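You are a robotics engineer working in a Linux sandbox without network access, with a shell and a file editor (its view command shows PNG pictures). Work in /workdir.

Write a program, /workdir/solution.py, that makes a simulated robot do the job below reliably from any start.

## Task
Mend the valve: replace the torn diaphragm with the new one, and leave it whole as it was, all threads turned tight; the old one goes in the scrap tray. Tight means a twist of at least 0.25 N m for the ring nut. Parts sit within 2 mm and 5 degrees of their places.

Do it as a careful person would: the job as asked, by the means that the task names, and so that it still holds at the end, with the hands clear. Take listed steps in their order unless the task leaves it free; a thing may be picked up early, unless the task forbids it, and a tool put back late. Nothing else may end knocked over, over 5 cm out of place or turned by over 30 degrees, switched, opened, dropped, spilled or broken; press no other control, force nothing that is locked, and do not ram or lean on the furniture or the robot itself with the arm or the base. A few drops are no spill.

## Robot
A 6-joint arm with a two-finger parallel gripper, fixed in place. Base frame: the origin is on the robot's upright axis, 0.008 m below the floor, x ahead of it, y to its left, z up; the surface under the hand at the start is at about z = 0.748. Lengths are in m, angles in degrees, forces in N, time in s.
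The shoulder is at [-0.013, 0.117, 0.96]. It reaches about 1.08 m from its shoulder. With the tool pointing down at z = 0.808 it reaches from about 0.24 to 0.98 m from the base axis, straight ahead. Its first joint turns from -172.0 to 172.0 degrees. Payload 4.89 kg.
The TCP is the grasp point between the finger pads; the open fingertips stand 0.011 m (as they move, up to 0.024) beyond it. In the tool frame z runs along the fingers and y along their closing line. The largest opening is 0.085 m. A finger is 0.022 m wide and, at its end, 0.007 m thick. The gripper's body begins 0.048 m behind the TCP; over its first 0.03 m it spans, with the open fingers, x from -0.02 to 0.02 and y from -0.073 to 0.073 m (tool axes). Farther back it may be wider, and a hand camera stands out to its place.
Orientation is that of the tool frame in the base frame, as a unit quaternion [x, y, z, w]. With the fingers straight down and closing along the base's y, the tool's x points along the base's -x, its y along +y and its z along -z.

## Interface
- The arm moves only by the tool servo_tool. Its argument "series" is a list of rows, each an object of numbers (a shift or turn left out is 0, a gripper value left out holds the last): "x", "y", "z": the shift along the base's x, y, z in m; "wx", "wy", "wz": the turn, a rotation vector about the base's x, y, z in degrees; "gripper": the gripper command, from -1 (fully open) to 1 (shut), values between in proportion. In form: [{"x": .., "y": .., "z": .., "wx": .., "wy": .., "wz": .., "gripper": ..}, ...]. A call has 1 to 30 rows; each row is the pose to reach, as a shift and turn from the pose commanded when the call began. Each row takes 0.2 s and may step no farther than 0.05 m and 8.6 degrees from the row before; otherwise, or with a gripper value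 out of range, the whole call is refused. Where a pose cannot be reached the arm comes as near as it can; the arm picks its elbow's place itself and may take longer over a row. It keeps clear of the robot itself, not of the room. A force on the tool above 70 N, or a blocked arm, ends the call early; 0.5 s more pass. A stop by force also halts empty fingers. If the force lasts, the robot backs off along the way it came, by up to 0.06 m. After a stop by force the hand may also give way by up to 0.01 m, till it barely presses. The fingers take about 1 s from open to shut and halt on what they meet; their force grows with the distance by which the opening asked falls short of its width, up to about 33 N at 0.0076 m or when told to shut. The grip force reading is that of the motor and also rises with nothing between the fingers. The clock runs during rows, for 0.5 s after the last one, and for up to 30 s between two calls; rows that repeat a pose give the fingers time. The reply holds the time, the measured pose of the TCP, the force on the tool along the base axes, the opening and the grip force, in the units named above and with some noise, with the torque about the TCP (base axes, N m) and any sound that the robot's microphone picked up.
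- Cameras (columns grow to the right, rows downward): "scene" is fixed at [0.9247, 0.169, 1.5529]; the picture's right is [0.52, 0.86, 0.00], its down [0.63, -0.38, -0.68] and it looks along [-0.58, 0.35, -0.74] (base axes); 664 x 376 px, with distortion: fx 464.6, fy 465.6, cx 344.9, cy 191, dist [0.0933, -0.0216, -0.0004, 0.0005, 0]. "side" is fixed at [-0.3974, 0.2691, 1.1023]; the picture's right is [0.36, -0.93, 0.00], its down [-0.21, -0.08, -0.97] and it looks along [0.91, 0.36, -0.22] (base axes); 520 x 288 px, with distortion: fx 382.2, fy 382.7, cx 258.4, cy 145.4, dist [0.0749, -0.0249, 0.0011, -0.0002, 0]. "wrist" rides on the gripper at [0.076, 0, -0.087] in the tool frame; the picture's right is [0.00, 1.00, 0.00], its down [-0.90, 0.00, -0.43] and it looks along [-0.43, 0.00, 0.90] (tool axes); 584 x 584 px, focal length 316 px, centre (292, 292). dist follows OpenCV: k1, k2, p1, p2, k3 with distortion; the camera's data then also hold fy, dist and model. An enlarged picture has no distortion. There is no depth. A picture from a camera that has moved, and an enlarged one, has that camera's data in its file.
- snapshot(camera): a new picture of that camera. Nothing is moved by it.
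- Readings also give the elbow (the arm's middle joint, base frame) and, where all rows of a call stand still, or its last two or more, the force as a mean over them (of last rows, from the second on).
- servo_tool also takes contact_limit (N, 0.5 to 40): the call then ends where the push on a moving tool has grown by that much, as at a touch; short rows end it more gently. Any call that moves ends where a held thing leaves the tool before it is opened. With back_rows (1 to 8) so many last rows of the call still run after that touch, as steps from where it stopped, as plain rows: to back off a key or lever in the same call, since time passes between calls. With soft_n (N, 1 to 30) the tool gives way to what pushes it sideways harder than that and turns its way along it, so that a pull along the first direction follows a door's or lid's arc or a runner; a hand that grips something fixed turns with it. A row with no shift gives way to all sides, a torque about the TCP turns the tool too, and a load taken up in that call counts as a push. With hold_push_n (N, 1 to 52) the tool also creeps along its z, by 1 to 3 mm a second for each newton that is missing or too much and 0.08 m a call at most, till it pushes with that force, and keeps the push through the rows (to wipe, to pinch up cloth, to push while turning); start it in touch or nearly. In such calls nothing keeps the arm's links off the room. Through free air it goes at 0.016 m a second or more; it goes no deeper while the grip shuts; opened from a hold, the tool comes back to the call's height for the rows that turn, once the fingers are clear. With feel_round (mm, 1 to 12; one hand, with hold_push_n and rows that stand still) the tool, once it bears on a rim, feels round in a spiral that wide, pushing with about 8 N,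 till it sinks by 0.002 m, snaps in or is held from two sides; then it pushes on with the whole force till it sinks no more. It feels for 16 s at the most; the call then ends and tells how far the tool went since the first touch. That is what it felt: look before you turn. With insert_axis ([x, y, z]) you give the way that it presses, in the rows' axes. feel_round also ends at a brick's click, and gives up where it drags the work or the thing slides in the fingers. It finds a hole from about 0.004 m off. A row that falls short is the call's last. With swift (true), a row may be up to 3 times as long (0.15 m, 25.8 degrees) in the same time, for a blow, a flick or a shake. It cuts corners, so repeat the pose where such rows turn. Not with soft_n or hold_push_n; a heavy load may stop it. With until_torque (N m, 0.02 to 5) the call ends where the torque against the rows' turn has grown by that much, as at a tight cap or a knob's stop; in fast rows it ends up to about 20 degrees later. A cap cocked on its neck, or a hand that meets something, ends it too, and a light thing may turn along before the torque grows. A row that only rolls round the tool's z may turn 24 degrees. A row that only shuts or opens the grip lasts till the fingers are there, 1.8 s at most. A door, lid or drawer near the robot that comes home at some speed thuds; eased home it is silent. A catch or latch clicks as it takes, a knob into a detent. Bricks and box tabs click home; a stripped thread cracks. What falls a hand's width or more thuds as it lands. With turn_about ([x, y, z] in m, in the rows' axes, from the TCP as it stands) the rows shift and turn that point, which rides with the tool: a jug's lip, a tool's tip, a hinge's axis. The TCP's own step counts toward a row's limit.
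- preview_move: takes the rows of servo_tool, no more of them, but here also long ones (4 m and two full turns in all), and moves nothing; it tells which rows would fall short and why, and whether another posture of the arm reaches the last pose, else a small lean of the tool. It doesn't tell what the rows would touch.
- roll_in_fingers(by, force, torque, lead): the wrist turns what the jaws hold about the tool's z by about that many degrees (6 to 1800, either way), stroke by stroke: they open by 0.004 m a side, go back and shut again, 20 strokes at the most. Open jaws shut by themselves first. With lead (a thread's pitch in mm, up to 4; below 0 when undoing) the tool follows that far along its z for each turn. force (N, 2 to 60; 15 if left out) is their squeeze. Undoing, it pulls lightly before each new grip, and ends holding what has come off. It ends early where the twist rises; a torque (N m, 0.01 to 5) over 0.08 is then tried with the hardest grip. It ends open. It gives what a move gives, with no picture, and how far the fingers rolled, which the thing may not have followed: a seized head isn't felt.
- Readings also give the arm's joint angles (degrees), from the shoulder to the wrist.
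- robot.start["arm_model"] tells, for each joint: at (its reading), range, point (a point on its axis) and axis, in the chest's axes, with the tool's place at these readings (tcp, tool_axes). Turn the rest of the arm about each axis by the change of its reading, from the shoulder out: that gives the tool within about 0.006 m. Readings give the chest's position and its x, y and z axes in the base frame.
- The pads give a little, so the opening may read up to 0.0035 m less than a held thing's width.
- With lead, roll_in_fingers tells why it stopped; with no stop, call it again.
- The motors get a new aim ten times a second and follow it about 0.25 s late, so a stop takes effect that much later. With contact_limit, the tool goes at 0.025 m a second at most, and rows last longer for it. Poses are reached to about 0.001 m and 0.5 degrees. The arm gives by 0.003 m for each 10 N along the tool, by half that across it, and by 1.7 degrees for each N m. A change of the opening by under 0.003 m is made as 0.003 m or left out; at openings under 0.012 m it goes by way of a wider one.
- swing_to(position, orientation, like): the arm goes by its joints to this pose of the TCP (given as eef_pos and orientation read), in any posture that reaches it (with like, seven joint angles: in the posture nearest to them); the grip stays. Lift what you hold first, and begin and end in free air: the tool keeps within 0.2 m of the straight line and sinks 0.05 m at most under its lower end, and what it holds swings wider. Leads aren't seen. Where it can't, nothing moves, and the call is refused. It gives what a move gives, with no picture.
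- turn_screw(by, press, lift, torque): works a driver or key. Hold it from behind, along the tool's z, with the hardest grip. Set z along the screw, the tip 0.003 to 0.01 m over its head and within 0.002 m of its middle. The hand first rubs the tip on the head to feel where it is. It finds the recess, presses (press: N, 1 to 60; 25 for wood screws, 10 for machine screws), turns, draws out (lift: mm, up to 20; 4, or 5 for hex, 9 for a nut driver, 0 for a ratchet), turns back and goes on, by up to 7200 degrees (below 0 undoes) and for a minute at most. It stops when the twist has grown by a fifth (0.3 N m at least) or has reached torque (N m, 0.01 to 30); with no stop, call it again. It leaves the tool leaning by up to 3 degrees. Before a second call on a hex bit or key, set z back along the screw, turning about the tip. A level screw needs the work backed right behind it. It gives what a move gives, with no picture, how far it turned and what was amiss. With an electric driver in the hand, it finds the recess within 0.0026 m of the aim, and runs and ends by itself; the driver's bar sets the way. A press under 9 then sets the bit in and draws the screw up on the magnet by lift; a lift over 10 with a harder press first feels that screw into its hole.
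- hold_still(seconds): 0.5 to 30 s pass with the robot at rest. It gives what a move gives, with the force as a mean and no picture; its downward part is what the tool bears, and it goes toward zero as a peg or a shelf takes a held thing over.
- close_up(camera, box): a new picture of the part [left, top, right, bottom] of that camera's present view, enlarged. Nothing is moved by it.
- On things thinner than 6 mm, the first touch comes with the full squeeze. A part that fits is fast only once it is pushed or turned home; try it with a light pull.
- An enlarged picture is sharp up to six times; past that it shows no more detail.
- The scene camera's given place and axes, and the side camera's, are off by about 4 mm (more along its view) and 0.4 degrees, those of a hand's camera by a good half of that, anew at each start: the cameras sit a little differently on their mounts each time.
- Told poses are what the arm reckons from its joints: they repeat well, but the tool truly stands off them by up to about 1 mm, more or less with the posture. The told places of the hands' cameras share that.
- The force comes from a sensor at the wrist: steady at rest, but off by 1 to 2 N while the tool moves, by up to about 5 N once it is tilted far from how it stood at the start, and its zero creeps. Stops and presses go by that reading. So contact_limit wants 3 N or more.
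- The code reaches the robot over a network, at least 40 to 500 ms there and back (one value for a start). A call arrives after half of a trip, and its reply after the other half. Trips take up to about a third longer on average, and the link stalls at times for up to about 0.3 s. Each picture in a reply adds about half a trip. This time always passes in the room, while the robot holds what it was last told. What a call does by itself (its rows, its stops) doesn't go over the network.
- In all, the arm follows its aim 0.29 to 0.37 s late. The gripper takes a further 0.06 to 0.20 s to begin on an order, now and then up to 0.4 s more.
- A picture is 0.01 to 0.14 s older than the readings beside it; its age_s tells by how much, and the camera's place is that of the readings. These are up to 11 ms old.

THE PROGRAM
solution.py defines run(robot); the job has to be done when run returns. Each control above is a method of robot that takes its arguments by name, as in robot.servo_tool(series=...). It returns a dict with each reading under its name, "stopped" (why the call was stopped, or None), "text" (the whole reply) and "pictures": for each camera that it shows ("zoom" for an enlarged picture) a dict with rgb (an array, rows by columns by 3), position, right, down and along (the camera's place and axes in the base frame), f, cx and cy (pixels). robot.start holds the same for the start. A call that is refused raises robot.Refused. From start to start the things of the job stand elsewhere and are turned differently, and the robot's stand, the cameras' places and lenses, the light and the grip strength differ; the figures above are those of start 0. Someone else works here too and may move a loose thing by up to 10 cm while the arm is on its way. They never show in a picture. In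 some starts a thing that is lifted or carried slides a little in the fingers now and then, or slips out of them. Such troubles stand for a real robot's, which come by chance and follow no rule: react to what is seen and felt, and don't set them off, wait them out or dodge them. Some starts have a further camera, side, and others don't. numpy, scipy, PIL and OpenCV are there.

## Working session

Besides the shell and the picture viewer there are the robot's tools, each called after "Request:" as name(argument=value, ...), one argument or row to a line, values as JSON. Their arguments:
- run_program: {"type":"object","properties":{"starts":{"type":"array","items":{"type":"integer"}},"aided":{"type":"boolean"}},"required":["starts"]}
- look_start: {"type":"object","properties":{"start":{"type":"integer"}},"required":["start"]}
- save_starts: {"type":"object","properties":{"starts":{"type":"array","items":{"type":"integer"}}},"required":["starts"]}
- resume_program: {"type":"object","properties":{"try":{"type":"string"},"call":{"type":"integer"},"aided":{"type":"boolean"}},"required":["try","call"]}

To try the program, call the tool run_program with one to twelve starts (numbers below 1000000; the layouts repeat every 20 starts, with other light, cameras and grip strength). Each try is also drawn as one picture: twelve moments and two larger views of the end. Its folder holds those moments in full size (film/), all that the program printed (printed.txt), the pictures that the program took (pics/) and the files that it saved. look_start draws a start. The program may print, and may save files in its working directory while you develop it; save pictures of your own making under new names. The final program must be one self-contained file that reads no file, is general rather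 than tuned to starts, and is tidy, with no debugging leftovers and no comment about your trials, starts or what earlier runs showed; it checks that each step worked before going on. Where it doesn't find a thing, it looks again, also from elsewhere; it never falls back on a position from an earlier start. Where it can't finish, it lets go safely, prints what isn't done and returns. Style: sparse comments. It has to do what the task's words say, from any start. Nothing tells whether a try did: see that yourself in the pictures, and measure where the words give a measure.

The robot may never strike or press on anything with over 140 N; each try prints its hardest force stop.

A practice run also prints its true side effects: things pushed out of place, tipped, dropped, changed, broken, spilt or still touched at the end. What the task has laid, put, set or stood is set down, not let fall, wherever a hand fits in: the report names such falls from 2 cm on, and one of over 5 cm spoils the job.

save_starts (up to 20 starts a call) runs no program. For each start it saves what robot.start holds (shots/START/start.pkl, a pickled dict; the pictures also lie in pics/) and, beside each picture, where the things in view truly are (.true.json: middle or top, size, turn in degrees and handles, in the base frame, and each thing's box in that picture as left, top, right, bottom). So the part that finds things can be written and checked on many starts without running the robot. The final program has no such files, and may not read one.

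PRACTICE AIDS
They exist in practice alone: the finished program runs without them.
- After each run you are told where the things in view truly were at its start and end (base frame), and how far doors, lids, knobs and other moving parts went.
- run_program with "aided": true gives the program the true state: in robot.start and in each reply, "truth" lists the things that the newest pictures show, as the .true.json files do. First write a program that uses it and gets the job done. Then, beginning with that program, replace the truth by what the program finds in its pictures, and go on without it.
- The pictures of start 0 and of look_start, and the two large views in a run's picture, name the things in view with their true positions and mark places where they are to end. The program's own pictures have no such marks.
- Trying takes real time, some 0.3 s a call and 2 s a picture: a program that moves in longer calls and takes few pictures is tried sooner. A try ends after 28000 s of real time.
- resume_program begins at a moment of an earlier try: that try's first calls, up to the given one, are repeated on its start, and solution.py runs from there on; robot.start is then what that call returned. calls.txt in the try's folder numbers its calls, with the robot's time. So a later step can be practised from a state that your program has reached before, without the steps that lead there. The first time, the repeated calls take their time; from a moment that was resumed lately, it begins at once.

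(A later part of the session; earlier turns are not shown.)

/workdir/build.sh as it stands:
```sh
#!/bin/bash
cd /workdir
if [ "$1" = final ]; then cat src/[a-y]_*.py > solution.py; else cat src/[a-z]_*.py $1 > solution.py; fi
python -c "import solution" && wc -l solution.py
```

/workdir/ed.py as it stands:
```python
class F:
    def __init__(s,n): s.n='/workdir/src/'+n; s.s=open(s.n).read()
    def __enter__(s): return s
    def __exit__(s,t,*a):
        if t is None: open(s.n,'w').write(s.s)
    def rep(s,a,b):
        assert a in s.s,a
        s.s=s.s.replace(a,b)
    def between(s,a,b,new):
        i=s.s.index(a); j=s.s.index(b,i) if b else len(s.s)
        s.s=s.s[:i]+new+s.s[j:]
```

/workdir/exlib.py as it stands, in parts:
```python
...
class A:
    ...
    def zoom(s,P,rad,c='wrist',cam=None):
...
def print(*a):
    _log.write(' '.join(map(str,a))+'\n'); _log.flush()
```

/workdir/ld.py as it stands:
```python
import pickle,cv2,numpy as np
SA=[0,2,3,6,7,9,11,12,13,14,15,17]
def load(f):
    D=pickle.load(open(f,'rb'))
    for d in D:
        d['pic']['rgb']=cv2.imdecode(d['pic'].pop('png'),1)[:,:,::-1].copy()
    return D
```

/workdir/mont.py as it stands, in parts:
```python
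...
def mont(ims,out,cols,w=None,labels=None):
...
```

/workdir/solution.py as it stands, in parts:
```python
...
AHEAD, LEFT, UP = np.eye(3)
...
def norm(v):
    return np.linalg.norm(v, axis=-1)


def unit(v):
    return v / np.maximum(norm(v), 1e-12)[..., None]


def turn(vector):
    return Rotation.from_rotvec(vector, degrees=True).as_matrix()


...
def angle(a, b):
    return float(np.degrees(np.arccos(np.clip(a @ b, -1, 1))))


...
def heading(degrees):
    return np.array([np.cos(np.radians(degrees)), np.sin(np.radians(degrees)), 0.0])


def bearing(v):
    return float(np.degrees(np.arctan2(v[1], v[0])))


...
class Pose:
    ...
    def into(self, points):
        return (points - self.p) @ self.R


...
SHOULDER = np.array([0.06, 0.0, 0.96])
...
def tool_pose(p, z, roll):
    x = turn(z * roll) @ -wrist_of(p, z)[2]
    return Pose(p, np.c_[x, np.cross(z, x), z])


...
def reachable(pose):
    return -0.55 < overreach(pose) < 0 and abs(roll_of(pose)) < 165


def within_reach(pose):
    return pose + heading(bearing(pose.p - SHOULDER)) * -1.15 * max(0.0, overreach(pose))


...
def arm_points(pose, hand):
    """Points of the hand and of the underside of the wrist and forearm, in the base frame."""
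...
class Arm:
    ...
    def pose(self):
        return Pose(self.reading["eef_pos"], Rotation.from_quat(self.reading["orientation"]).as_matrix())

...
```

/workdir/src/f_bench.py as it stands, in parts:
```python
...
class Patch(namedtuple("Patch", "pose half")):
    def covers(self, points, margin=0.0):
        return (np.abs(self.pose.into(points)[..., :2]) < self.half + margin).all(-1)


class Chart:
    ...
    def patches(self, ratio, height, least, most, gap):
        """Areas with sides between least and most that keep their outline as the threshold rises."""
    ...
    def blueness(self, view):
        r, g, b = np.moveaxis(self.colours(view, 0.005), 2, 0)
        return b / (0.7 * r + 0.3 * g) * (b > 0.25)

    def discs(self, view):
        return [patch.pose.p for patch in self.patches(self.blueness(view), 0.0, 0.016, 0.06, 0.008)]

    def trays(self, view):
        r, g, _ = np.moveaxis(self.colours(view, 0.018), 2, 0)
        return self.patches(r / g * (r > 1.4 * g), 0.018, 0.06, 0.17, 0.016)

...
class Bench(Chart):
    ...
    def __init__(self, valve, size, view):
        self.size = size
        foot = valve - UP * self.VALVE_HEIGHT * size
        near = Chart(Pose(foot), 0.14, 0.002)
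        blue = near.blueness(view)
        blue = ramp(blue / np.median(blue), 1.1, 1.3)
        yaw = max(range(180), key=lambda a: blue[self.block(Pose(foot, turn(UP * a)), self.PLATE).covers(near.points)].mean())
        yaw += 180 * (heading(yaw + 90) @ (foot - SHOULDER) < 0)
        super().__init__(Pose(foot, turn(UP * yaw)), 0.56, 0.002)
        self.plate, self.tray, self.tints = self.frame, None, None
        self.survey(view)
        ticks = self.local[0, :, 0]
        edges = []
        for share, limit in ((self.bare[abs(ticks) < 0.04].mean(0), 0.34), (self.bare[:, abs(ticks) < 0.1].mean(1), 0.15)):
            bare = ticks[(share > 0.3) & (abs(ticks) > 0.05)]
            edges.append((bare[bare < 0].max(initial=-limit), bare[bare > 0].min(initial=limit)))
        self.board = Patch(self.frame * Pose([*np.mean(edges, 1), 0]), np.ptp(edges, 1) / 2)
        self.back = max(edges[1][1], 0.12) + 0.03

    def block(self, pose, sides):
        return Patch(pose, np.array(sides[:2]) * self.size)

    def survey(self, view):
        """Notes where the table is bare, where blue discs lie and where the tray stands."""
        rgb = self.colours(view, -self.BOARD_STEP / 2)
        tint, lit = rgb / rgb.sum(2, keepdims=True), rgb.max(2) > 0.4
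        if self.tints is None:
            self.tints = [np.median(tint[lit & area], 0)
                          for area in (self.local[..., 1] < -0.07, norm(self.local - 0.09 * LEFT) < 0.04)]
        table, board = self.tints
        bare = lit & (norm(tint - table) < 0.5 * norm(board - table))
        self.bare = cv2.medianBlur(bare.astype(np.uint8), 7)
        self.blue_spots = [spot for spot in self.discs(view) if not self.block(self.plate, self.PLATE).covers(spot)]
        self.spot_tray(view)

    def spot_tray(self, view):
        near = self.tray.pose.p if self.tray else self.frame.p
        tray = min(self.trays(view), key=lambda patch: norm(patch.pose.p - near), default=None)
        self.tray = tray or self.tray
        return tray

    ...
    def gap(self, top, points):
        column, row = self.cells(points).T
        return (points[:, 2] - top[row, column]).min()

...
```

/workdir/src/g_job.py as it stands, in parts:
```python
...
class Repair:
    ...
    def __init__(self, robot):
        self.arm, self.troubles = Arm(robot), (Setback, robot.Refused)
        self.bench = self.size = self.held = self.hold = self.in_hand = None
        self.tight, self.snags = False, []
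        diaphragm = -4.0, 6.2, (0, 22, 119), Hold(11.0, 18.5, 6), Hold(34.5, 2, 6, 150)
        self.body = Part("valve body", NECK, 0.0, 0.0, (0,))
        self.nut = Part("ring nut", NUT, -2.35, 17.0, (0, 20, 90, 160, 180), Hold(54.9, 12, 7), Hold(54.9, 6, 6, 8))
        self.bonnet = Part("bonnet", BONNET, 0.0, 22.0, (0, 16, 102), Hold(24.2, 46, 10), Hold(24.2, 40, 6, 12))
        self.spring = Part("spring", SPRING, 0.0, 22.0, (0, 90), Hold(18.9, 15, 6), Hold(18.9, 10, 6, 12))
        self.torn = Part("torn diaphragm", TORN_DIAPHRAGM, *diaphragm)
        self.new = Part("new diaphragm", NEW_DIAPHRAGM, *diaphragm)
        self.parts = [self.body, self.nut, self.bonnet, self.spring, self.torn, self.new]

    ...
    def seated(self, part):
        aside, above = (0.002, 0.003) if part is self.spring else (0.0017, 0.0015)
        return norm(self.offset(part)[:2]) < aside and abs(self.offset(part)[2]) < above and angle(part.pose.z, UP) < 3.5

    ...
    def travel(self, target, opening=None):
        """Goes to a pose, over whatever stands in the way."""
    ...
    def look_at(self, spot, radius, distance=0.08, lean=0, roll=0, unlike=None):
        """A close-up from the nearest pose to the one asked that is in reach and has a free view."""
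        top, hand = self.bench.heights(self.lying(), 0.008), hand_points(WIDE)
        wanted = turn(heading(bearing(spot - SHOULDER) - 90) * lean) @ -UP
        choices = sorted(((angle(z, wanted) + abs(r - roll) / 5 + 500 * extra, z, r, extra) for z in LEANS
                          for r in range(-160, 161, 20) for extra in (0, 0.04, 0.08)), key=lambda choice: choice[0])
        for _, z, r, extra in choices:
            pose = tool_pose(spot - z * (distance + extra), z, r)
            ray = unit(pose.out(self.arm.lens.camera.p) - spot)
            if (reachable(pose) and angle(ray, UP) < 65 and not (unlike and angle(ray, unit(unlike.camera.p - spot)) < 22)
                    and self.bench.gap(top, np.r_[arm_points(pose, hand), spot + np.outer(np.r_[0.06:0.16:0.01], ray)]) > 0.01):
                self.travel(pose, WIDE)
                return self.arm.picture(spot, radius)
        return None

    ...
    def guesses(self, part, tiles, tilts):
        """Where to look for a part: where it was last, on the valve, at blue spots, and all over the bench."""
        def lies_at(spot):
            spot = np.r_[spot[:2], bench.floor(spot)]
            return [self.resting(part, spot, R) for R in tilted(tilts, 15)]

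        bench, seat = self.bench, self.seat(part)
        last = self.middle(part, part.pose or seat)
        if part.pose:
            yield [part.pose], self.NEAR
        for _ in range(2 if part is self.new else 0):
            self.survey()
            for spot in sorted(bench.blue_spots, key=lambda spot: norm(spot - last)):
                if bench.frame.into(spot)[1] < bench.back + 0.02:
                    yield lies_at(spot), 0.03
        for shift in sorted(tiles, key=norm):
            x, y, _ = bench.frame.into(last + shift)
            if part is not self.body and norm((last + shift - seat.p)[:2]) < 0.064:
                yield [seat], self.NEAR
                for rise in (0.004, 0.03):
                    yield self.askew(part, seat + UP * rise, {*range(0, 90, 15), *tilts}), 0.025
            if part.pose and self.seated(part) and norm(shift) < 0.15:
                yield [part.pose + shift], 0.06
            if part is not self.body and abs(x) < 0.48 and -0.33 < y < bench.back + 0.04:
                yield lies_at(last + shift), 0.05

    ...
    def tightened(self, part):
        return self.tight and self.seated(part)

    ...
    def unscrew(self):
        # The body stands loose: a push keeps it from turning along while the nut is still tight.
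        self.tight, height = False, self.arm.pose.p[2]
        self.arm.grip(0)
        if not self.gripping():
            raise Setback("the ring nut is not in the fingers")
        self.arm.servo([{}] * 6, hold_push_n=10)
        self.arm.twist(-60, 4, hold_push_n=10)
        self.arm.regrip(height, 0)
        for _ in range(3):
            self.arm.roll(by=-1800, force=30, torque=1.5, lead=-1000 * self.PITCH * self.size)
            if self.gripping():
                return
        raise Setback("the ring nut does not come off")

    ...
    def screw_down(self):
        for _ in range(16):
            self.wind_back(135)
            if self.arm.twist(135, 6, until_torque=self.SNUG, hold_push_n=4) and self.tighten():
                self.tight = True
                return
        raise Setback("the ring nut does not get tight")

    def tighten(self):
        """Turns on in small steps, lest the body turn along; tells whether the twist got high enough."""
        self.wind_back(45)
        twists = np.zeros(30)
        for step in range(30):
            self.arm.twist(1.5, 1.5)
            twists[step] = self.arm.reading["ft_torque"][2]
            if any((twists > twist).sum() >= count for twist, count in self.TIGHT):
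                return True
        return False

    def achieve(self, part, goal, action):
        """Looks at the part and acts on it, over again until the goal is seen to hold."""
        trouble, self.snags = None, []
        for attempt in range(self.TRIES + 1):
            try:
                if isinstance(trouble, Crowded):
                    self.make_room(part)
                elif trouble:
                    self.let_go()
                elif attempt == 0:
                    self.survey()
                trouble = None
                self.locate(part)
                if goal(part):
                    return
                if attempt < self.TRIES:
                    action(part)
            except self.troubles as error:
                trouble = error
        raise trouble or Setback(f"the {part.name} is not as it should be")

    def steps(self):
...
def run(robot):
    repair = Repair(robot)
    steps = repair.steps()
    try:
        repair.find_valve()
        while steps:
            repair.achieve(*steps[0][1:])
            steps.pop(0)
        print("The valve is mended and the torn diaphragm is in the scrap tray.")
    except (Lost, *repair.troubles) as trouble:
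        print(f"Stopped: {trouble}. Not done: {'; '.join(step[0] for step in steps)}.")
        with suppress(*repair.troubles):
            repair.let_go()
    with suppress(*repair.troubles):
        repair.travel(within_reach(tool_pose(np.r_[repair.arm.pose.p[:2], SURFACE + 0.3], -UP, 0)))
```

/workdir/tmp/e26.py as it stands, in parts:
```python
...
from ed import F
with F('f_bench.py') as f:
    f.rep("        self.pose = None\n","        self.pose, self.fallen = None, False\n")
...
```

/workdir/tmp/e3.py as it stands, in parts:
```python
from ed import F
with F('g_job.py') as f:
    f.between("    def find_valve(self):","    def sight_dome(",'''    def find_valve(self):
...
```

```bash
cd /workdir && N=$(ls runs | sort | tail -1 | cut -c1-3); for r in runs/${N}_*; do echo "${r#runs/}: $(cat $r/probe.txt)"; done; ./build.sh final
```

```text
023_start18: S0/90 15:0.80 | S0/90 1127:0.16 | S0/90 277:0.23 | W0/90 4:0.00 | S0/0 16:0.80 | S0/0 1130:0.15 | S0/0 273:0.21 | W0/-0 47:0.00 | S30/0 15:0.80 | S30/0 1129:0.15 | S30/0 274:0.21 | W30/0 9:0.78 | W0/0 10:0.79 | err [-0.2 -0.1 -0.2]
023_start205: S0/61 24:0.75 | W0/61 24:0.00 | S0/0 24:0.74 | W0/-0 24:0.35 | S30/0 24:0.74 | S30/0 1256:0.11 | W30/0 25:0.77 | W0/-0 15:0.73 | err [-1.2  0.8 -0.6]
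023_start211: S0/59 15:0.74 | S0/59 1050:0.14 | W0/59 19:0.78 | W0/0 14:0.73 | err [-0.6  0.3 -0.6]
023_start214: S0/-1 23:0.76 | S0/0 24:0.76 | S0/0 1091:0.21 | S0/0 1187:0.15 | W0/-0 8:0.00 | S30/-0 24:0.76 | S30/-0 24:0.76 | S30/-0 1175:0.16 | W30/0 19:0.76 | W0/0 13:0.70 | err [ 0.3 -0.2  0.3]
023_start7: S0/77 19:0.71 | S0/77 309:0.22 | S0/77 1232:0.18 | W0/77 9:0.00 | S0/0 19:0.71 | S0/0 1234:0.19 | W0/-0 42:0.00 | S30/0 19:0.72 | W30/-0 20:0.77 | W1/0 16:0.67 | err [-0.1  0.1 -0.5]
1372 solution.py
```

```bash
cd /workdir && cat > tmp/e4.py <<'E'
from ed import F
with F('g_job.py') as f:
    f.rep('''                if bench.frame.into(spot)[1] < bench.back + 0.02:
                    yield lies_at(spot), 0.03
''','''                yield lies_at(spot), 0.03
''')
    f.rep('''            x, y, _ = bench.frame.into(last + shift)
''','')
    f.rep("if part is not self.body and abs(x) < 0.48 and -0.33 < y < bench.back + 0.04:","if part is not self.body and bench.spans(last + shift):")
with F('f_bench.py') as f:
    f.rep("self.plate, self.tray, self.tints = self.frame, None, None","self.plate, self.tray, self.tints, self.back = self.frame, None, None, 0.15")
    f.rep("self.back = max(edges[1][1], 0.12) + 0.03","self.back = max(self.back, edges[1][1] + 0.03)")
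    f.rep('''    def survey(self, view):''','''    def spans(self, spot):
        """Whether a spot is in the work area, outside which the hand does not go."""
        x, y, _ = self.frame.into(spot)
        return abs(x) < 0.48 and -0.33 < y < self.back + 0.03

    def survey(self, view):''')
    f.rep('''        self.blue_spots = [spot for spot in self.discs(view) if not self.block(self.plate, self.PLATE).covers(spot)]
''','''        plate = self.block(self.plate, self.PLATE)
        self.blue_spots = [spot for spot in self.discs(view) if self.spans(spot) and not plate.covers(spot)]
''')
    f.rep('''        tray = min(self.trays(view), key=lambda patch: norm(patch.pose.p - near), default=None)
''','''        trays = [patch for patch in self.trays(view) if self.spans(patch.pose.p)]
        tray = min(trays, key=lambda patch: norm(patch.pose.p - near), default=None)
''')
E
python tmp/e4.py && ./build.sh final && python -m pyflakes solution.py 2>&1 | head; awk 'length>125' solution.py | wc -l; cp solution.py keep/final24.py
```

```text
1377 solution.py
python3.13: No module named pyflakes
2
```

Request:
run_program(
  starts=[112,113,114,115,116,117,118,119,123,129,130,231],
)

```text
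start 112: the program ran to its end; ended at 664 s after 315 calls; force stops 0; side effects: none; picture: runs/024_start112/film.png
truly, at the start (base frame, m): diaphragm middle [0.722, 0.409, 0.756], turned -153.0 degrees; valve bonnet middle [0.46, 0.472, 0.839], turned -2.0 degrees; ring nut middle [0.46, 0.472, 0.814], turned -2.0 degrees; scrap tray top [0.262, 0.5, 0.746], turned -2.0 degrees; sprinkler valve body middle [0.46, 0.472, 0.777], turned -2.0 degrees; valve repair board middle [0.461, 0.512, 0.737], turned -2.0 degrees
truly, at the end (base frame, m): diaphragm middle [0.46, 0.472, 0.816], turned -133.0 degrees; valve bonnet middle [0.46, 0.471, 0.839], turned 2.0 degrees; ring nut middle [0.46, 0.472, 0.814], turned -143.0 degrees; torn diaphragm middle [0.261, 0.5, 0.76], turned 16.0 degrees; scrap tray top [0.262, 0.5, 0.746], turned -2.0 degrees; scrap tray middle [0.262, 0.5, 0.752], turned -2.0 degrees; sprinkler valve body middle [0.46, 0.472, 0.777], turned -3.0 degrees; valve repair board middle [0.462, 0.512, 0.737], turned -2.0 degrees; valve leaflet middle [0.449, 0.821, 0.866], turned 13.0 degrees
The valve is mended and the torn diaphragm is in the scrap tray.

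start 113: the program ran to its end; ended at 755 s after 348 calls; force stops 0; side effects: none; picture: runs/024_start113/film.png
truly, at the start (base frame, m): diaphragm middle [0.821, 0.725, 0.755], turned 161.0 degrees; valve bonnet middle [0.555, 0.71, 0.832], turned 5.0 degrees; ring nut middle [0.555, 0.71, 0.808], turned 5.0 degrees; scrap tray top [0.36, 0.714, 0.745], turned 5.0 degrees; scrap tray middle [0.36, 0.714, 0.751], turned 5.0 degrees; sprinkler valve body middle [0.555, 0.71, 0.774], turned 5.0 degrees; valve repair board middle [0.552, 0.751, 0.737], turned 5.0 degrees
truly, at the end (base frame, m): diaphragm middle [0.555, 0.71, 0.81], turned 167.0 degrees; valve bonnet middle [0.555, 0.711, 0.832], turned 7.0 degrees; ring nut middle [0.555, 0.711, 0.808], turned -141.0 degrees; torn diaphragm middle [0.36, 0.714, 0.759], turned 16.0 degrees; scrap tray top [0.36, 0.715, 0.745], turned 5.0 degrees; scrap tray middle [0.36, 0.715, 0.751], turned 5.0 degrees; sprinkler valve body middle [0.555, 0.711, 0.774], turned 4.0 degrees; valve repair board middle [0.552, 0.751, 0.737], turned 5.0 degrees; valve leaflet middle [0.473, 1.066, 0.865], turned -11.0 degrees
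The valve is mended and the torn diaphragm is in the scrap tray.

start 114: the program ran to its end; ended at 951 s after 422 calls; force stops 0; side effects: none; picture: runs/024_start114/film.png
truly, at the start (base frame, m): diaphragm middle [0.74, 0.513, 0.76], turned 51.0 degrees; valve bonnet middle [0.519, 0.539, 0.839], turned 1.0 degrees; ring nut middle [0.519, 0.539, 0.814], turned 1.0 degrees; scrap tray top [0.312, 0.555, 0.75], turned 1.0 degrees; sprinkler valve body middle [0.519, 0.539, 0.78], turned 1.0 degrees; scrap tray middle [0.312, 0.555, 0.756], turned 1.0 degrees; valve repair board middle [0.518, 0.578, 0.741], turned 1.0 degrees
truly, at the end (base frame, m): diaphragm middle [0.519, 0.539, 0.816], turned 62.0 degrees; valve bonnet middle [0.519, 0.539, 0.839], turned 147.0 degrees; ring nut middle [0.519, 0.539, 0.814], turned -114.0 degrees; torn diaphragm middle [0.312, 0.556, 0.764], turned 15.0 degrees; scrap tray top [0.312, 0.555, 0.75], turned 1.0 degrees; scrap tray middle [0.312, 0.555, 0.756], turned 1.0 degrees; sprinkler valve body middle [0.519, 0.539, 0.78], turned 1.0 degrees; valve repair board middle [0.518, 0.579, 0.741], turned 1.0 degrees
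The valve is mended and the torn diaphragm is in the scrap tray.

start 115: the program ran to its end; ended at 779 s after 324 calls; force stops 0; side effects: none; picture: runs/024_start115/film.png
truly, at the start (base frame, m): diaphragm middle [0.684, 0.583, 0.757], turned -126.0 degrees; valve bonnet middle [0.488, 0.641, 0.844], turned 3.0 degrees; ring nut middle [0.488, 0.641, 0.818], turned 3.0 degrees; scrap tray top [0.27, 0.649, 0.75], turned 3.0 degrees; sprinkler valve body middle [0.488, 0.641, 0.781], turned 3.0 degrees
truly, at the end (base frame, m): diaphragm middle [0.488, 0.64, 0.82], turned -104.0 degrees; valve bonnet middle [0.488, 0.641, 0.844], turned 3.0 degrees; ring nut middle [0.488, 0.641, 0.818], turned -56.0 degrees; torn diaphragm middle [0.27, 0.649, 0.764], turned 18.0 degrees; scrap tray top [0.27, 0.649, 0.75], turned 3.0 degrees; scrap tray middle [0.27, 0.649, 0.756], turned 3.0 degrees; sprinkler valve body middle [0.488, 0.641, 0.781], turned 2.0 degrees; valve repair board middle [0.486, 0.679, 0.741], turned 3.0 degrees
The valve is mended and the torn diaphragm is in the scrap tray.

start 116: the program ran to its end; ended at 850 s after 350 calls; force stops 0; side effects: none; picture: runs/024_start116/film.png
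truly, at the start (base frame, m): diaphragm middle [0.744, 0.714, 0.763], turned -82.0 degrees; valve bonnet middle [0.494, 0.641, 0.843], turned 4.0 degrees; ring nut middle [0.494, 0.641, 0.818], turned 4.0 degrees; scrap tray top [0.285, 0.648, 0.753], turned 4.0 degrees; scrap tray middle [0.285, 0.648, 0.759], turned 4.0 degrees
truly, at the end (base frame, m): diaphragm middle [0.494, 0.641, 0.82], turned -71.0 degrees; valve bonnet middle [0.494, 0.641, 0.843], turned 5.0 degrees; ring nut middle [0.494, 0.641, 0.818], turned -78.0 degrees; torn diaphragm middle [0.285, 0.649, 0.767], turned 18.0 degrees; scrap tray top [0.285, 0.649, 0.753], turned 4.0 degrees; scrap tray middle [0.285, 0.649, 0.759], turned 4.0 degrees; sprinkler valve body middle [0.494, 0.641, 0.783], turned 2.0 degrees; valve repair board middle [0.491, 0.683, 0.744], turned 4.0 degrees
The valve is mended and the torn diaphragm is in the scrap tray.

start 117: the program ran to its end; ended at 695 s after 316 calls; force stops 0; side effects: none; picture: runs/024_start117/film.png
truly, at the start (base frame, m): diaphragm middle [0.742, 0.576, 0.756], turned 135.0 degrees; valve bonnet middle [0.584, 0.606, 0.835], turned 2.0 degrees; ring nut middle [0.584, 0.606, 0.811], turned 2.0 degrees; scrap tray top [0.363, 0.617, 0.746], turned 2.0 degrees
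truly, at the end (base frame, m): diaphragm middle [0.585, 0.607, 0.813], turned 143.0 degrees; valve bonnet middle [0.585, 0.607, 0.835], turned 4.0 degrees; ring nut middle [0.585, 0.607, 0.811], turned -148.0 degrees; torn diaphragm middle [0.363, 0.618, 0.76], turned 15.0 degrees; scrap tray top [0.363, 0.618, 0.746], turned 2.0 degrees; scrap tray middle [0.363, 0.618, 0.751], turned 2.0 degrees; sprinkler valve body middle [0.585, 0.607, 0.776], turned 2.0 degrees; valve repair board middle [0.583, 0.645, 0.737], turned 2.0 degrees; valve leaflet middle [0.505, 0.957, 0.865], turned 6.0 degrees
The valve is mended and the torn diaphragm is in the scrap tray.

start 118: the program ran to its end; ended at 746 s after 334 calls; force stops 0; side effects: none; picture: runs/024_start118/film.png
truly, at the start (base frame, m): diaphragm middle [0.687, 0.568, 0.76], turned -107.0 degrees; valve bonnet middle [0.447, 0.574, 0.842], turned 2.0 degrees; ring nut middle [0.447, 0.574, 0.817], turned 2.0 degrees; scrap tray top [0.234, 0.589, 0.75], turned 2.0 degrees
truly, at the end (base frame, m): diaphragm middle [0.447, 0.574, 0.819], turned -97.0 degrees; valve bonnet middle [0.447, 0.574, 0.842], turned 3.0 degrees; ring nut middle [0.447, 0.574, 0.817], turned -32.0 degrees; torn diaphragm middle [0.233, 0.589, 0.764], turned 18.0 degrees; scrap tray top [0.235, 0.589, 0.75], turned 2.0 degrees; scrap tray middle [0.235, 0.589, 0.755], turned 2.0 degrees; sprinkler valve body middle [0.447, 0.574, 0.781], turned 1.0 degrees; valve repair board middle [0.446, 0.617, 0.741], turned 2.0 degrees; valve leaflet middle [0.482, 0.894, 0.869], turned -9.0 degrees
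The valve is mended and the torn diaphragm is in the scrap tray.

start 119: the program ran to its end; ended at 699 s after 315 calls; force stops 0; side effects: none; picture: runs/024_start119/film.png
truly, at the start (base frame, m): diaphragm middle [0.785, 0.491, 0.765], turned 146.0 degrees; valve bonnet middle [0.614, 0.546, 0.849], turned -5.0 degrees; ring nut middle [0.614, 0.546, 0.823], turned -5.0 degrees; scrap tray top [0.397, 0.586, 0.754], turned -5.0 degrees; scrap tray middle [0.397, 0.586, 0.76], turned -5.0 degrees; sprinkler valve body middle [0.614, 0.546, 0.786], turned -5.0 degrees
truly, at the end (base frame, m): diaphragm middle [0.614, 0.547, 0.826], turned 155.0 degrees; valve bonnet middle [0.614, 0.546, 0.849], turned -4.0 degrees; ring nut middle [0.614, 0.546, 0.823], turned -116.0 degrees; torn diaphragm middle [0.397, 0.587, 0.769], turned 11.0 degrees; scrap tray top [0.397, 0.586, 0.754], turned -5.0 degrees; scrap tray middle [0.397, 0.586, 0.76], turned -5.0 degrees; sprinkler valve body middle [0.614, 0.546, 0.786], turned -5.0 degrees; valve repair board middle [0.617, 0.586, 0.745], turned -5.0 degrees; valve leaflet middle [0.552, 0.869, 0.873], turned -4.0 degrees
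The valve is mended and the torn diaphragm is in the scrap tray.

start 123: the program ran to its end; ended at 762 s after 328 calls; force stops 0; side effects: none; picture: runs/024_start123/film.png
truly, at the start (base frame, m): diaphragm middle [0.779, 0.649, 0.757], turned -117.0 degrees; valve bonnet middle [0.622, 0.632, 0.844], turned -1.0 degrees; ring nut middle [0.622, 0.632, 0.818], turned -1.0 degrees; scrap tray top [0.423, 0.653, 0.746], turned -1.0 degrees
truly, at the end (base frame, m): diaphragm middle [0.622, 0.632, 0.82], turned -121.0 degrees; valve bonnet middle [0.622, 0.632, 0.844], turned 2.0 degrees; ring nut middle [0.622, 0.632, 0.818], turned -150.0 degrees; torn diaphragm middle [0.425, 0.653, 0.761], turned 11.0 degrees; scrap tray top [0.423, 0.653, 0.746], turned -1.0 degrees; scrap tray middle [0.423, 0.653, 0.753], turned -1.0 degrees; sprinkler valve body middle [0.622, 0.632, 0.779], turned -1.0 degrees; valve repair board middle [0.623, 0.669, 0.737], turned -1.0 degrees
The valve is mended and the torn diaphragm is in the scrap tray.

start 129: the program ran to its end; ended at 654 s after 316 calls; force stops 0; side effects: none; picture: runs/024_start129/film.png
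truly, at the start (base frame, m): diaphragm middle [0.855, 0.352, 0.751], turned 5.0 degrees; valve bonnet middle [0.655, 0.48, 0.843], turned -5.0 degrees; ring nut middle [0.655, 0.48, 0.817], turned -5.0 degrees; scrap tray top [0.462, 0.515, 0.749], turned -5.0 degrees
truly, at the end (base frame, m): diaphragm middle [0.655, 0.48, 0.819], turned 18.0 degrees; valve bonnet middle [0.655, 0.48, 0.843], turned -3.0 degrees; ring nut middle [0.655, 0.48, 0.817], turned -132.0 degrees; torn diaphragm middle [0.463, 0.514, 0.763], turned 7.0 degrees; scrap tray top [0.462, 0.515, 0.749], turned -5.0 degrees; scrap tray middle [0.462, 0.515, 0.754], turned -5.0 degrees; sprinkler valve body middle [0.655, 0.48, 0.78], turned -5.0 degrees; valve repair board middle [0.659, 0.517, 0.741], turned -5.0 degrees; valve leaflet middle [0.571, 0.809, 0.869], turned -15.0 degrees
The valve is mended and the torn diaphragm is in the scrap tray.

start 130: the program ran to its end; ended at 758 s after 334 calls; force stops 0; side effects: none; picture: runs/024_start130/film.png
truly, at the start (base frame, m): diaphragm middle [0.584, 0.482, 0.76], turned -129.0 degrees; valve bonnet middle [0.424, 0.498, 0.845], turned 2.0 degrees; ring nut middle [0.424, 0.498, 0.819], turned 2.0 degrees; scrap tray top [0.208, 0.51, 0.749], turned 2.0 degrees; sprinkler valve body middle [0.424, 0.498, 0.781], turned 2.0 degrees; valve repair board middle [0.423, 0.535, 0.74], turned 2.0 degrees
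truly, at the end (base frame, m): diaphragm middle [0.424, 0.498, 0.821], turned -121.0 degrees; valve bonnet middle [0.424, 0.497, 0.845], turned 4.0 degrees; ring nut middle [0.424, 0.497, 0.819], turned -107.0 degrees; torn diaphragm middle [0.208, 0.509, 0.764], turned 21.0 degrees; scrap tray top [0.208, 0.51, 0.749], turned 2.0 degrees; scrap tray middle [0.208, 0.51, 0.754], turned 2.0 degrees; sprinkler valve body middle [0.424, 0.497, 0.781], turned 1.0 degrees; valve repair board middle [0.423, 0.535, 0.74], turned 2.0 degrees; valve leaflet middle [0.325, 0.864, 0.868], turned 9.0 degrees
The valve is mended and the torn diaphragm is in the scrap tray.

start 231: the program ran to its end; ended at 824 s after 348 calls; force stops 0; side effects: none; picture: runs/024_start231/film.png
truly, at the start (base frame, m): diaphragm middle [0.847, 0.624, 0.762], turned -146.0 degrees; valve bonnet middle [0.573, 0.595, 0.846], turned -2.0 degrees; ring nut middle [0.573, 0.595, 0.82], turned -2.0 degrees; scrap tray top [0.358, 0.624, 0.751], turned -2.0 degrees; jar sealer head middle [-0.218, 0.48, 1.038], slid to 0.0003 (shut 0.0, open 0.038); scrap tray middle [0.358, 0.624, 0.757], turned -2.0 degrees; jar sealer middle [-0.226, 0.529, 0.977], turned 88.0 degrees; canning lid middle [-0.117, 0.739, 0.943], turned 78.0 degrees; jar sealer pump middle [-0.244, 0.604, 1.004], slid to -0.0 (shut 0.0, open 0.043); new plum jam jar middle [-0.117, 0.739, 0.892], turned 78.0 degrees
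truly, at the end (base frame, m): diaphragm middle [0.573, 0.597, 0.822], turned -151.0 degrees; valve bonnet middle [0.573, 0.596, 0.846], turned -1.0 degrees; ring nut middle [0.573, 0.596, 0.82], turned -99.0 degrees; torn diaphragm middle [0.36, 0.624, 0.766], turned 12.0 degrees; scrap tray top [0.359, 0.625, 0.751], turned -2.0 degrees; scrap tray middle [0.359, 0.625, 0.757], turned -2.0 degrees; sprinkler valve body middle [0.573, 0.596, 0.783], turned -3.0 degrees; valve repair board middle [0.575, 0.635, 0.743], turned -2.0 degrees; valve leaflet middle [0.518, 0.894, 0.871], turned 2.0 degrees
truly, parts that move: jar sealer head slides from 0 (shut) to 38 (open) mm: 0.3 at the start, 0.3 to 0.3 on the way, 0.3 at the end; jar sealer pump slides from 0 (shut) to 43 (open) mm: -0 at the start, -0 to -0 on the way, -0 at the end
The valve is mended and the torn diaphragm is in the scrap tray.
```

View /workdir/runs/024_start114/film.png

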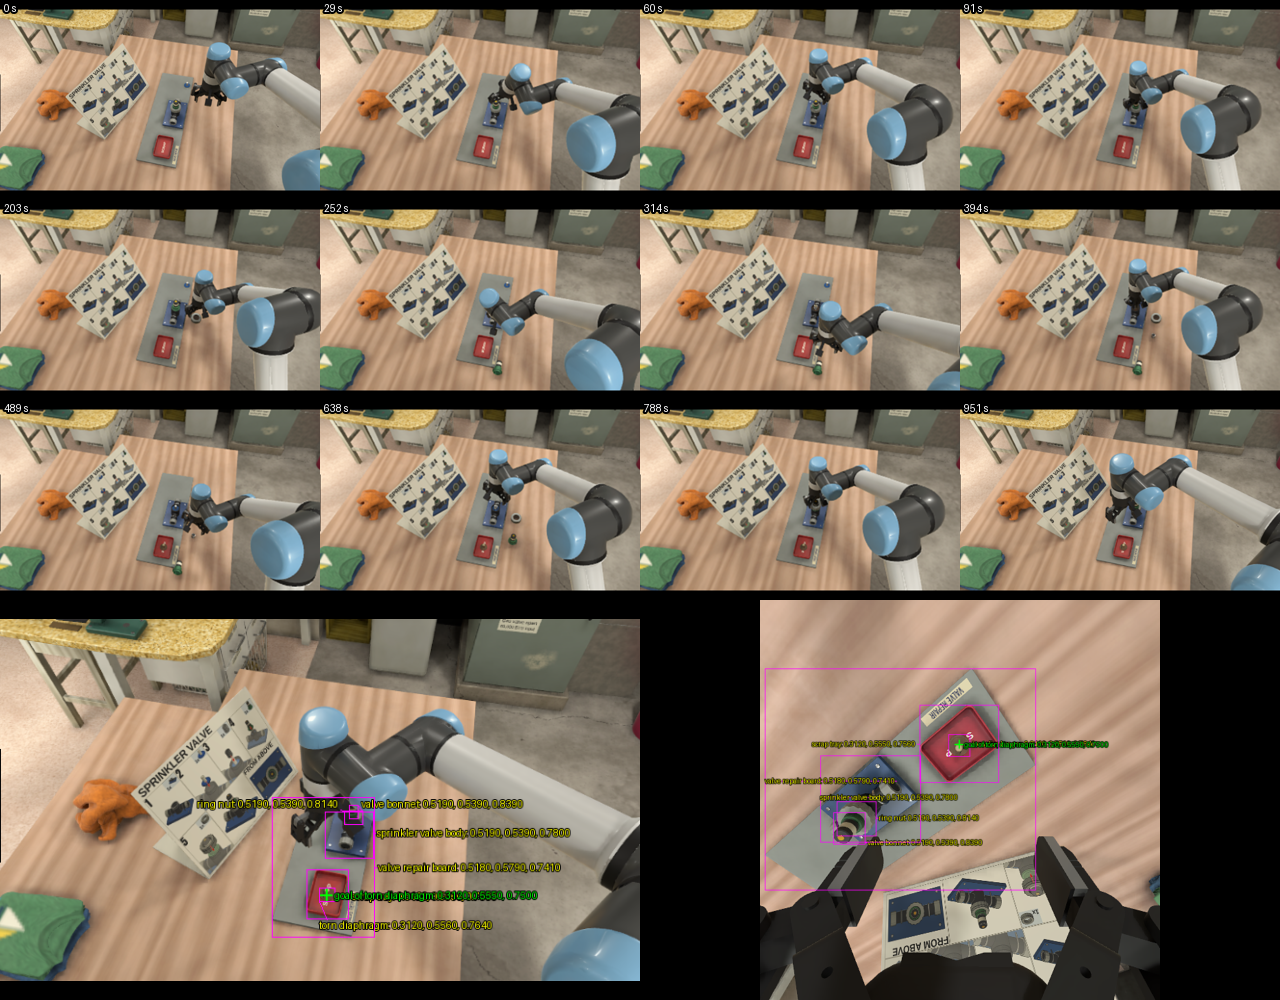

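```bash
cd /workdir && cat > tmp/o5.py <<'E'
from vt import *
fs=sorted(glob.glob('runs/024_start114/pics/*zoom.png')); print(len(fs))
sel=fs[4:10]+fs[20:62]
mont([cv2.imread(f) for f in sel],'tmp/m.png',8,180,[f.split('/')[-1][:3] for f in sel])
E
python tmp/o5.py
```

```text
119
```

View /workdir/tmp/m.png

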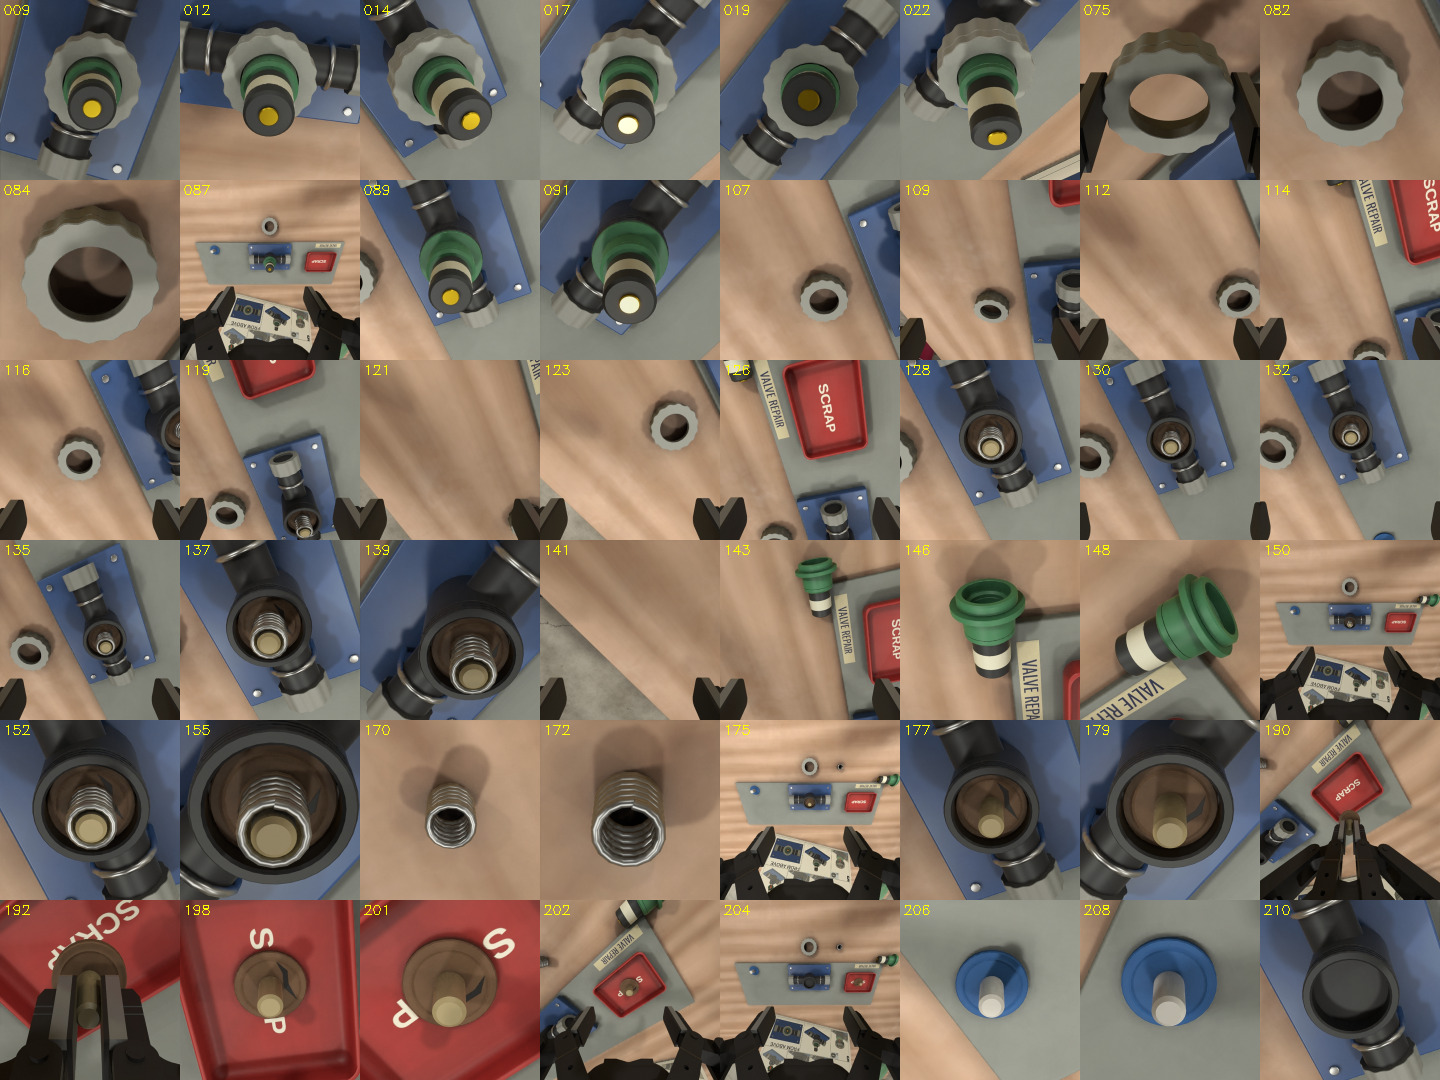

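```bash
cd /workdir && cat > tmp/e5.py <<'E'
from ed import F
with F('g_job.py') as f:
    f.rep("self.tight, self.snags = False, []","self.torque, self.snags = 0.0, []")
    f.rep("return self.tight and self.seated(part)","return self.torque >= 0.25 and self.seated(part)")
    f.rep("self.tight, height = False, self.arm.pose.p[2]","self.torque, height = 0.0, self.arm.pose.p[2]")
    f.rep('''hold_push_n=4) and self.tighten():
                self.tight = True
                return
''','''hold_push_n=4) and self.tighten():
                return
''')
    f.rep('''for twist, count in self.TIGHT):
                return True
''','''for twist, count in self.TIGHT):
                self.torque = twists.max()
                return True
''')
    f.rep('''            except self.troubles as error:
                trouble = error
''','''            except self.troubles as error:
                print(f"Setback: {error}.")
                trouble = error
''')
    f.rep('''print("The valve is mended and the torn diaphragm is in the scrap tray.")''','''print(f"The valve is mended, its nut tight at {repair.torque:.2f} N m; the torn diaphragm is in the scrap tray.")''')
E
python tmp/e5.py && ./build.sh final && grep -n "self.tight\b" solution.py; awk 'length>122 {print FILENAME": "FNR": "$0}' src/[a-y]_*.py; grep -n "#" solution.py | cut -c1-150
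```

```text
1378 solution.py
src/f_bench.py: 63:         weights = [green * plate.covers(self.points) for plate in self.patches(self.blueness(view), 0.0, 0.07, 0.3, 0.056)]
src/f_bench.py: 96:         yaw = max(range(180), key=lambda a: blue[self.block(Pose(foot, turn(UP * a)), self.PLATE).covers(near.points)].mean())
src/f_bench.py: 103:         for share, limit in ((self.bare[abs(ticks) < 0.04].mean(0), 0.34), (self.bare[:, abs(ticks) < 0.1].mean(1), 0.15)):
src/g_job.py: 114:                     and self.bench.gap(top, np.r_[arm_points(pose, hand), spot + np.outer(np.r_[0.06:0.16:0.01], ray)]) > 0.01):
src/g_job.py: 479:                 self.travel(within_reach(tool_pose(known + UP * 0.09 + 0.03 * heading(bearing(known - SHOULDER)), -UP, 0)))
32:# ---------------------------------------------------------------- geometry
104:# ---------------------------------------------------------------- the parts' shapes
244:# ---------------------------------------------------------------- the robot's build
317:# ---------------------------------------------------------------- seeing
544:# ---------------------------------------------------------------- moving
627:# ---------------------------------------------------------------- the bench
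696:# A way to grip a part where it is width wide, at this height, with the fingertips depth lower.
772:        # The leaflet leans back from behind the board.
804:# ---------------------------------------------------------------- the job
810:    # Ways into a narrow place: cost, spare opening, shift aside, and the share of the depth that is given up.
812:    # The nut counts as tight once one of these twists has been read so many times.
828:    # ---- where things are
872:    # ---- getting about
934:    # ---- finding things
1057:    # ---- handling
1228:    # ---- what is to hold after each step
1247:    # ---- the steps
1260:        # The body stands loose: a push keeps it from turning along while the nut is still tight.
```

```bash
cd /workdir && cat > tmp/e6.py <<'E'
from ed import F
with F('f_bench.py') as f:
    f.rep('''        weights = [green * plate.covers(self.points) for plate in self.patches(self.blueness(view), 0.0, 0.07, 0.3, 0.056)]
''','''        plates = self.patches(self.blueness(view), 0.0, 0.07, 0.3, 0.056)
        weights = [green * plate.covers(self.points) for plate in plates]
''')
    f.rep('''        yaw = max(range(180), key=lambda a: blue[self.block(Pose(foot, turn(UP * a)), self.PLATE).covers(near.points)].mean())
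''','''        plates = [self.block(Pose(foot, turn(UP * degrees)), self.PLATE) for degrees in range(180)]
        yaw = int(np.argmax([blue[plate.covers(near.points)].mean() for plate in plates]))
''')
    f.rep('''        edges = []
        for share, limit in ((self.bare[abs(ticks) < 0.04].mean(0), 0.34), (self.bare[:, abs(ticks) < 0.1].mean(1), 0.15)):
''','''        along, across = self.bare[abs(ticks) < 0.04].mean(0), self.bare[:, abs(ticks) < 0.1].mean(1)
        edges = []
        for share, limit in ((along, 0.34), (across, 0.15)):
''')
with F('g_job.py') as f:
    f.rep('''            if (reachable(pose) and angle(ray, UP) < 65 and not (unlike and angle(ray, unit(unlike.camera.p - spot)) < 22)
                    and self.bench.gap(top, np.r_[arm_points(pose, hand), spot + np.outer(np.r_[0.06:0.16:0.01], ray)]) > 0.01):
''','''            sight_line = spot + np.outer(np.r_[0.06:0.16:0.01], ray)
            repeated = unlike and angle(ray, unit(unlike.camera.p - spot)) < 22
            if (reachable(pose) and angle(ray, UP) < 65 and not repeated
                    and self.bench.gap(top, np.r_[arm_points(pose, hand), sight_line]) > 0.01):
''')
    f.rep('''                self.travel(within_reach(tool_pose(known + UP * 0.09 + 0.03 * heading(bearing(known - SHOULDER)), -UP, 0)))
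''','''                above = known + UP * 0.09 + 0.03 * heading(bearing(known - SHOULDER))
                self.travel(within_reach(tool_pose(above, -UP, 0)))
''')
E
python tmp/e6.py && ./build.sh final && cp solution.py keep/final25.py
```

```text
1384 solution.py
```

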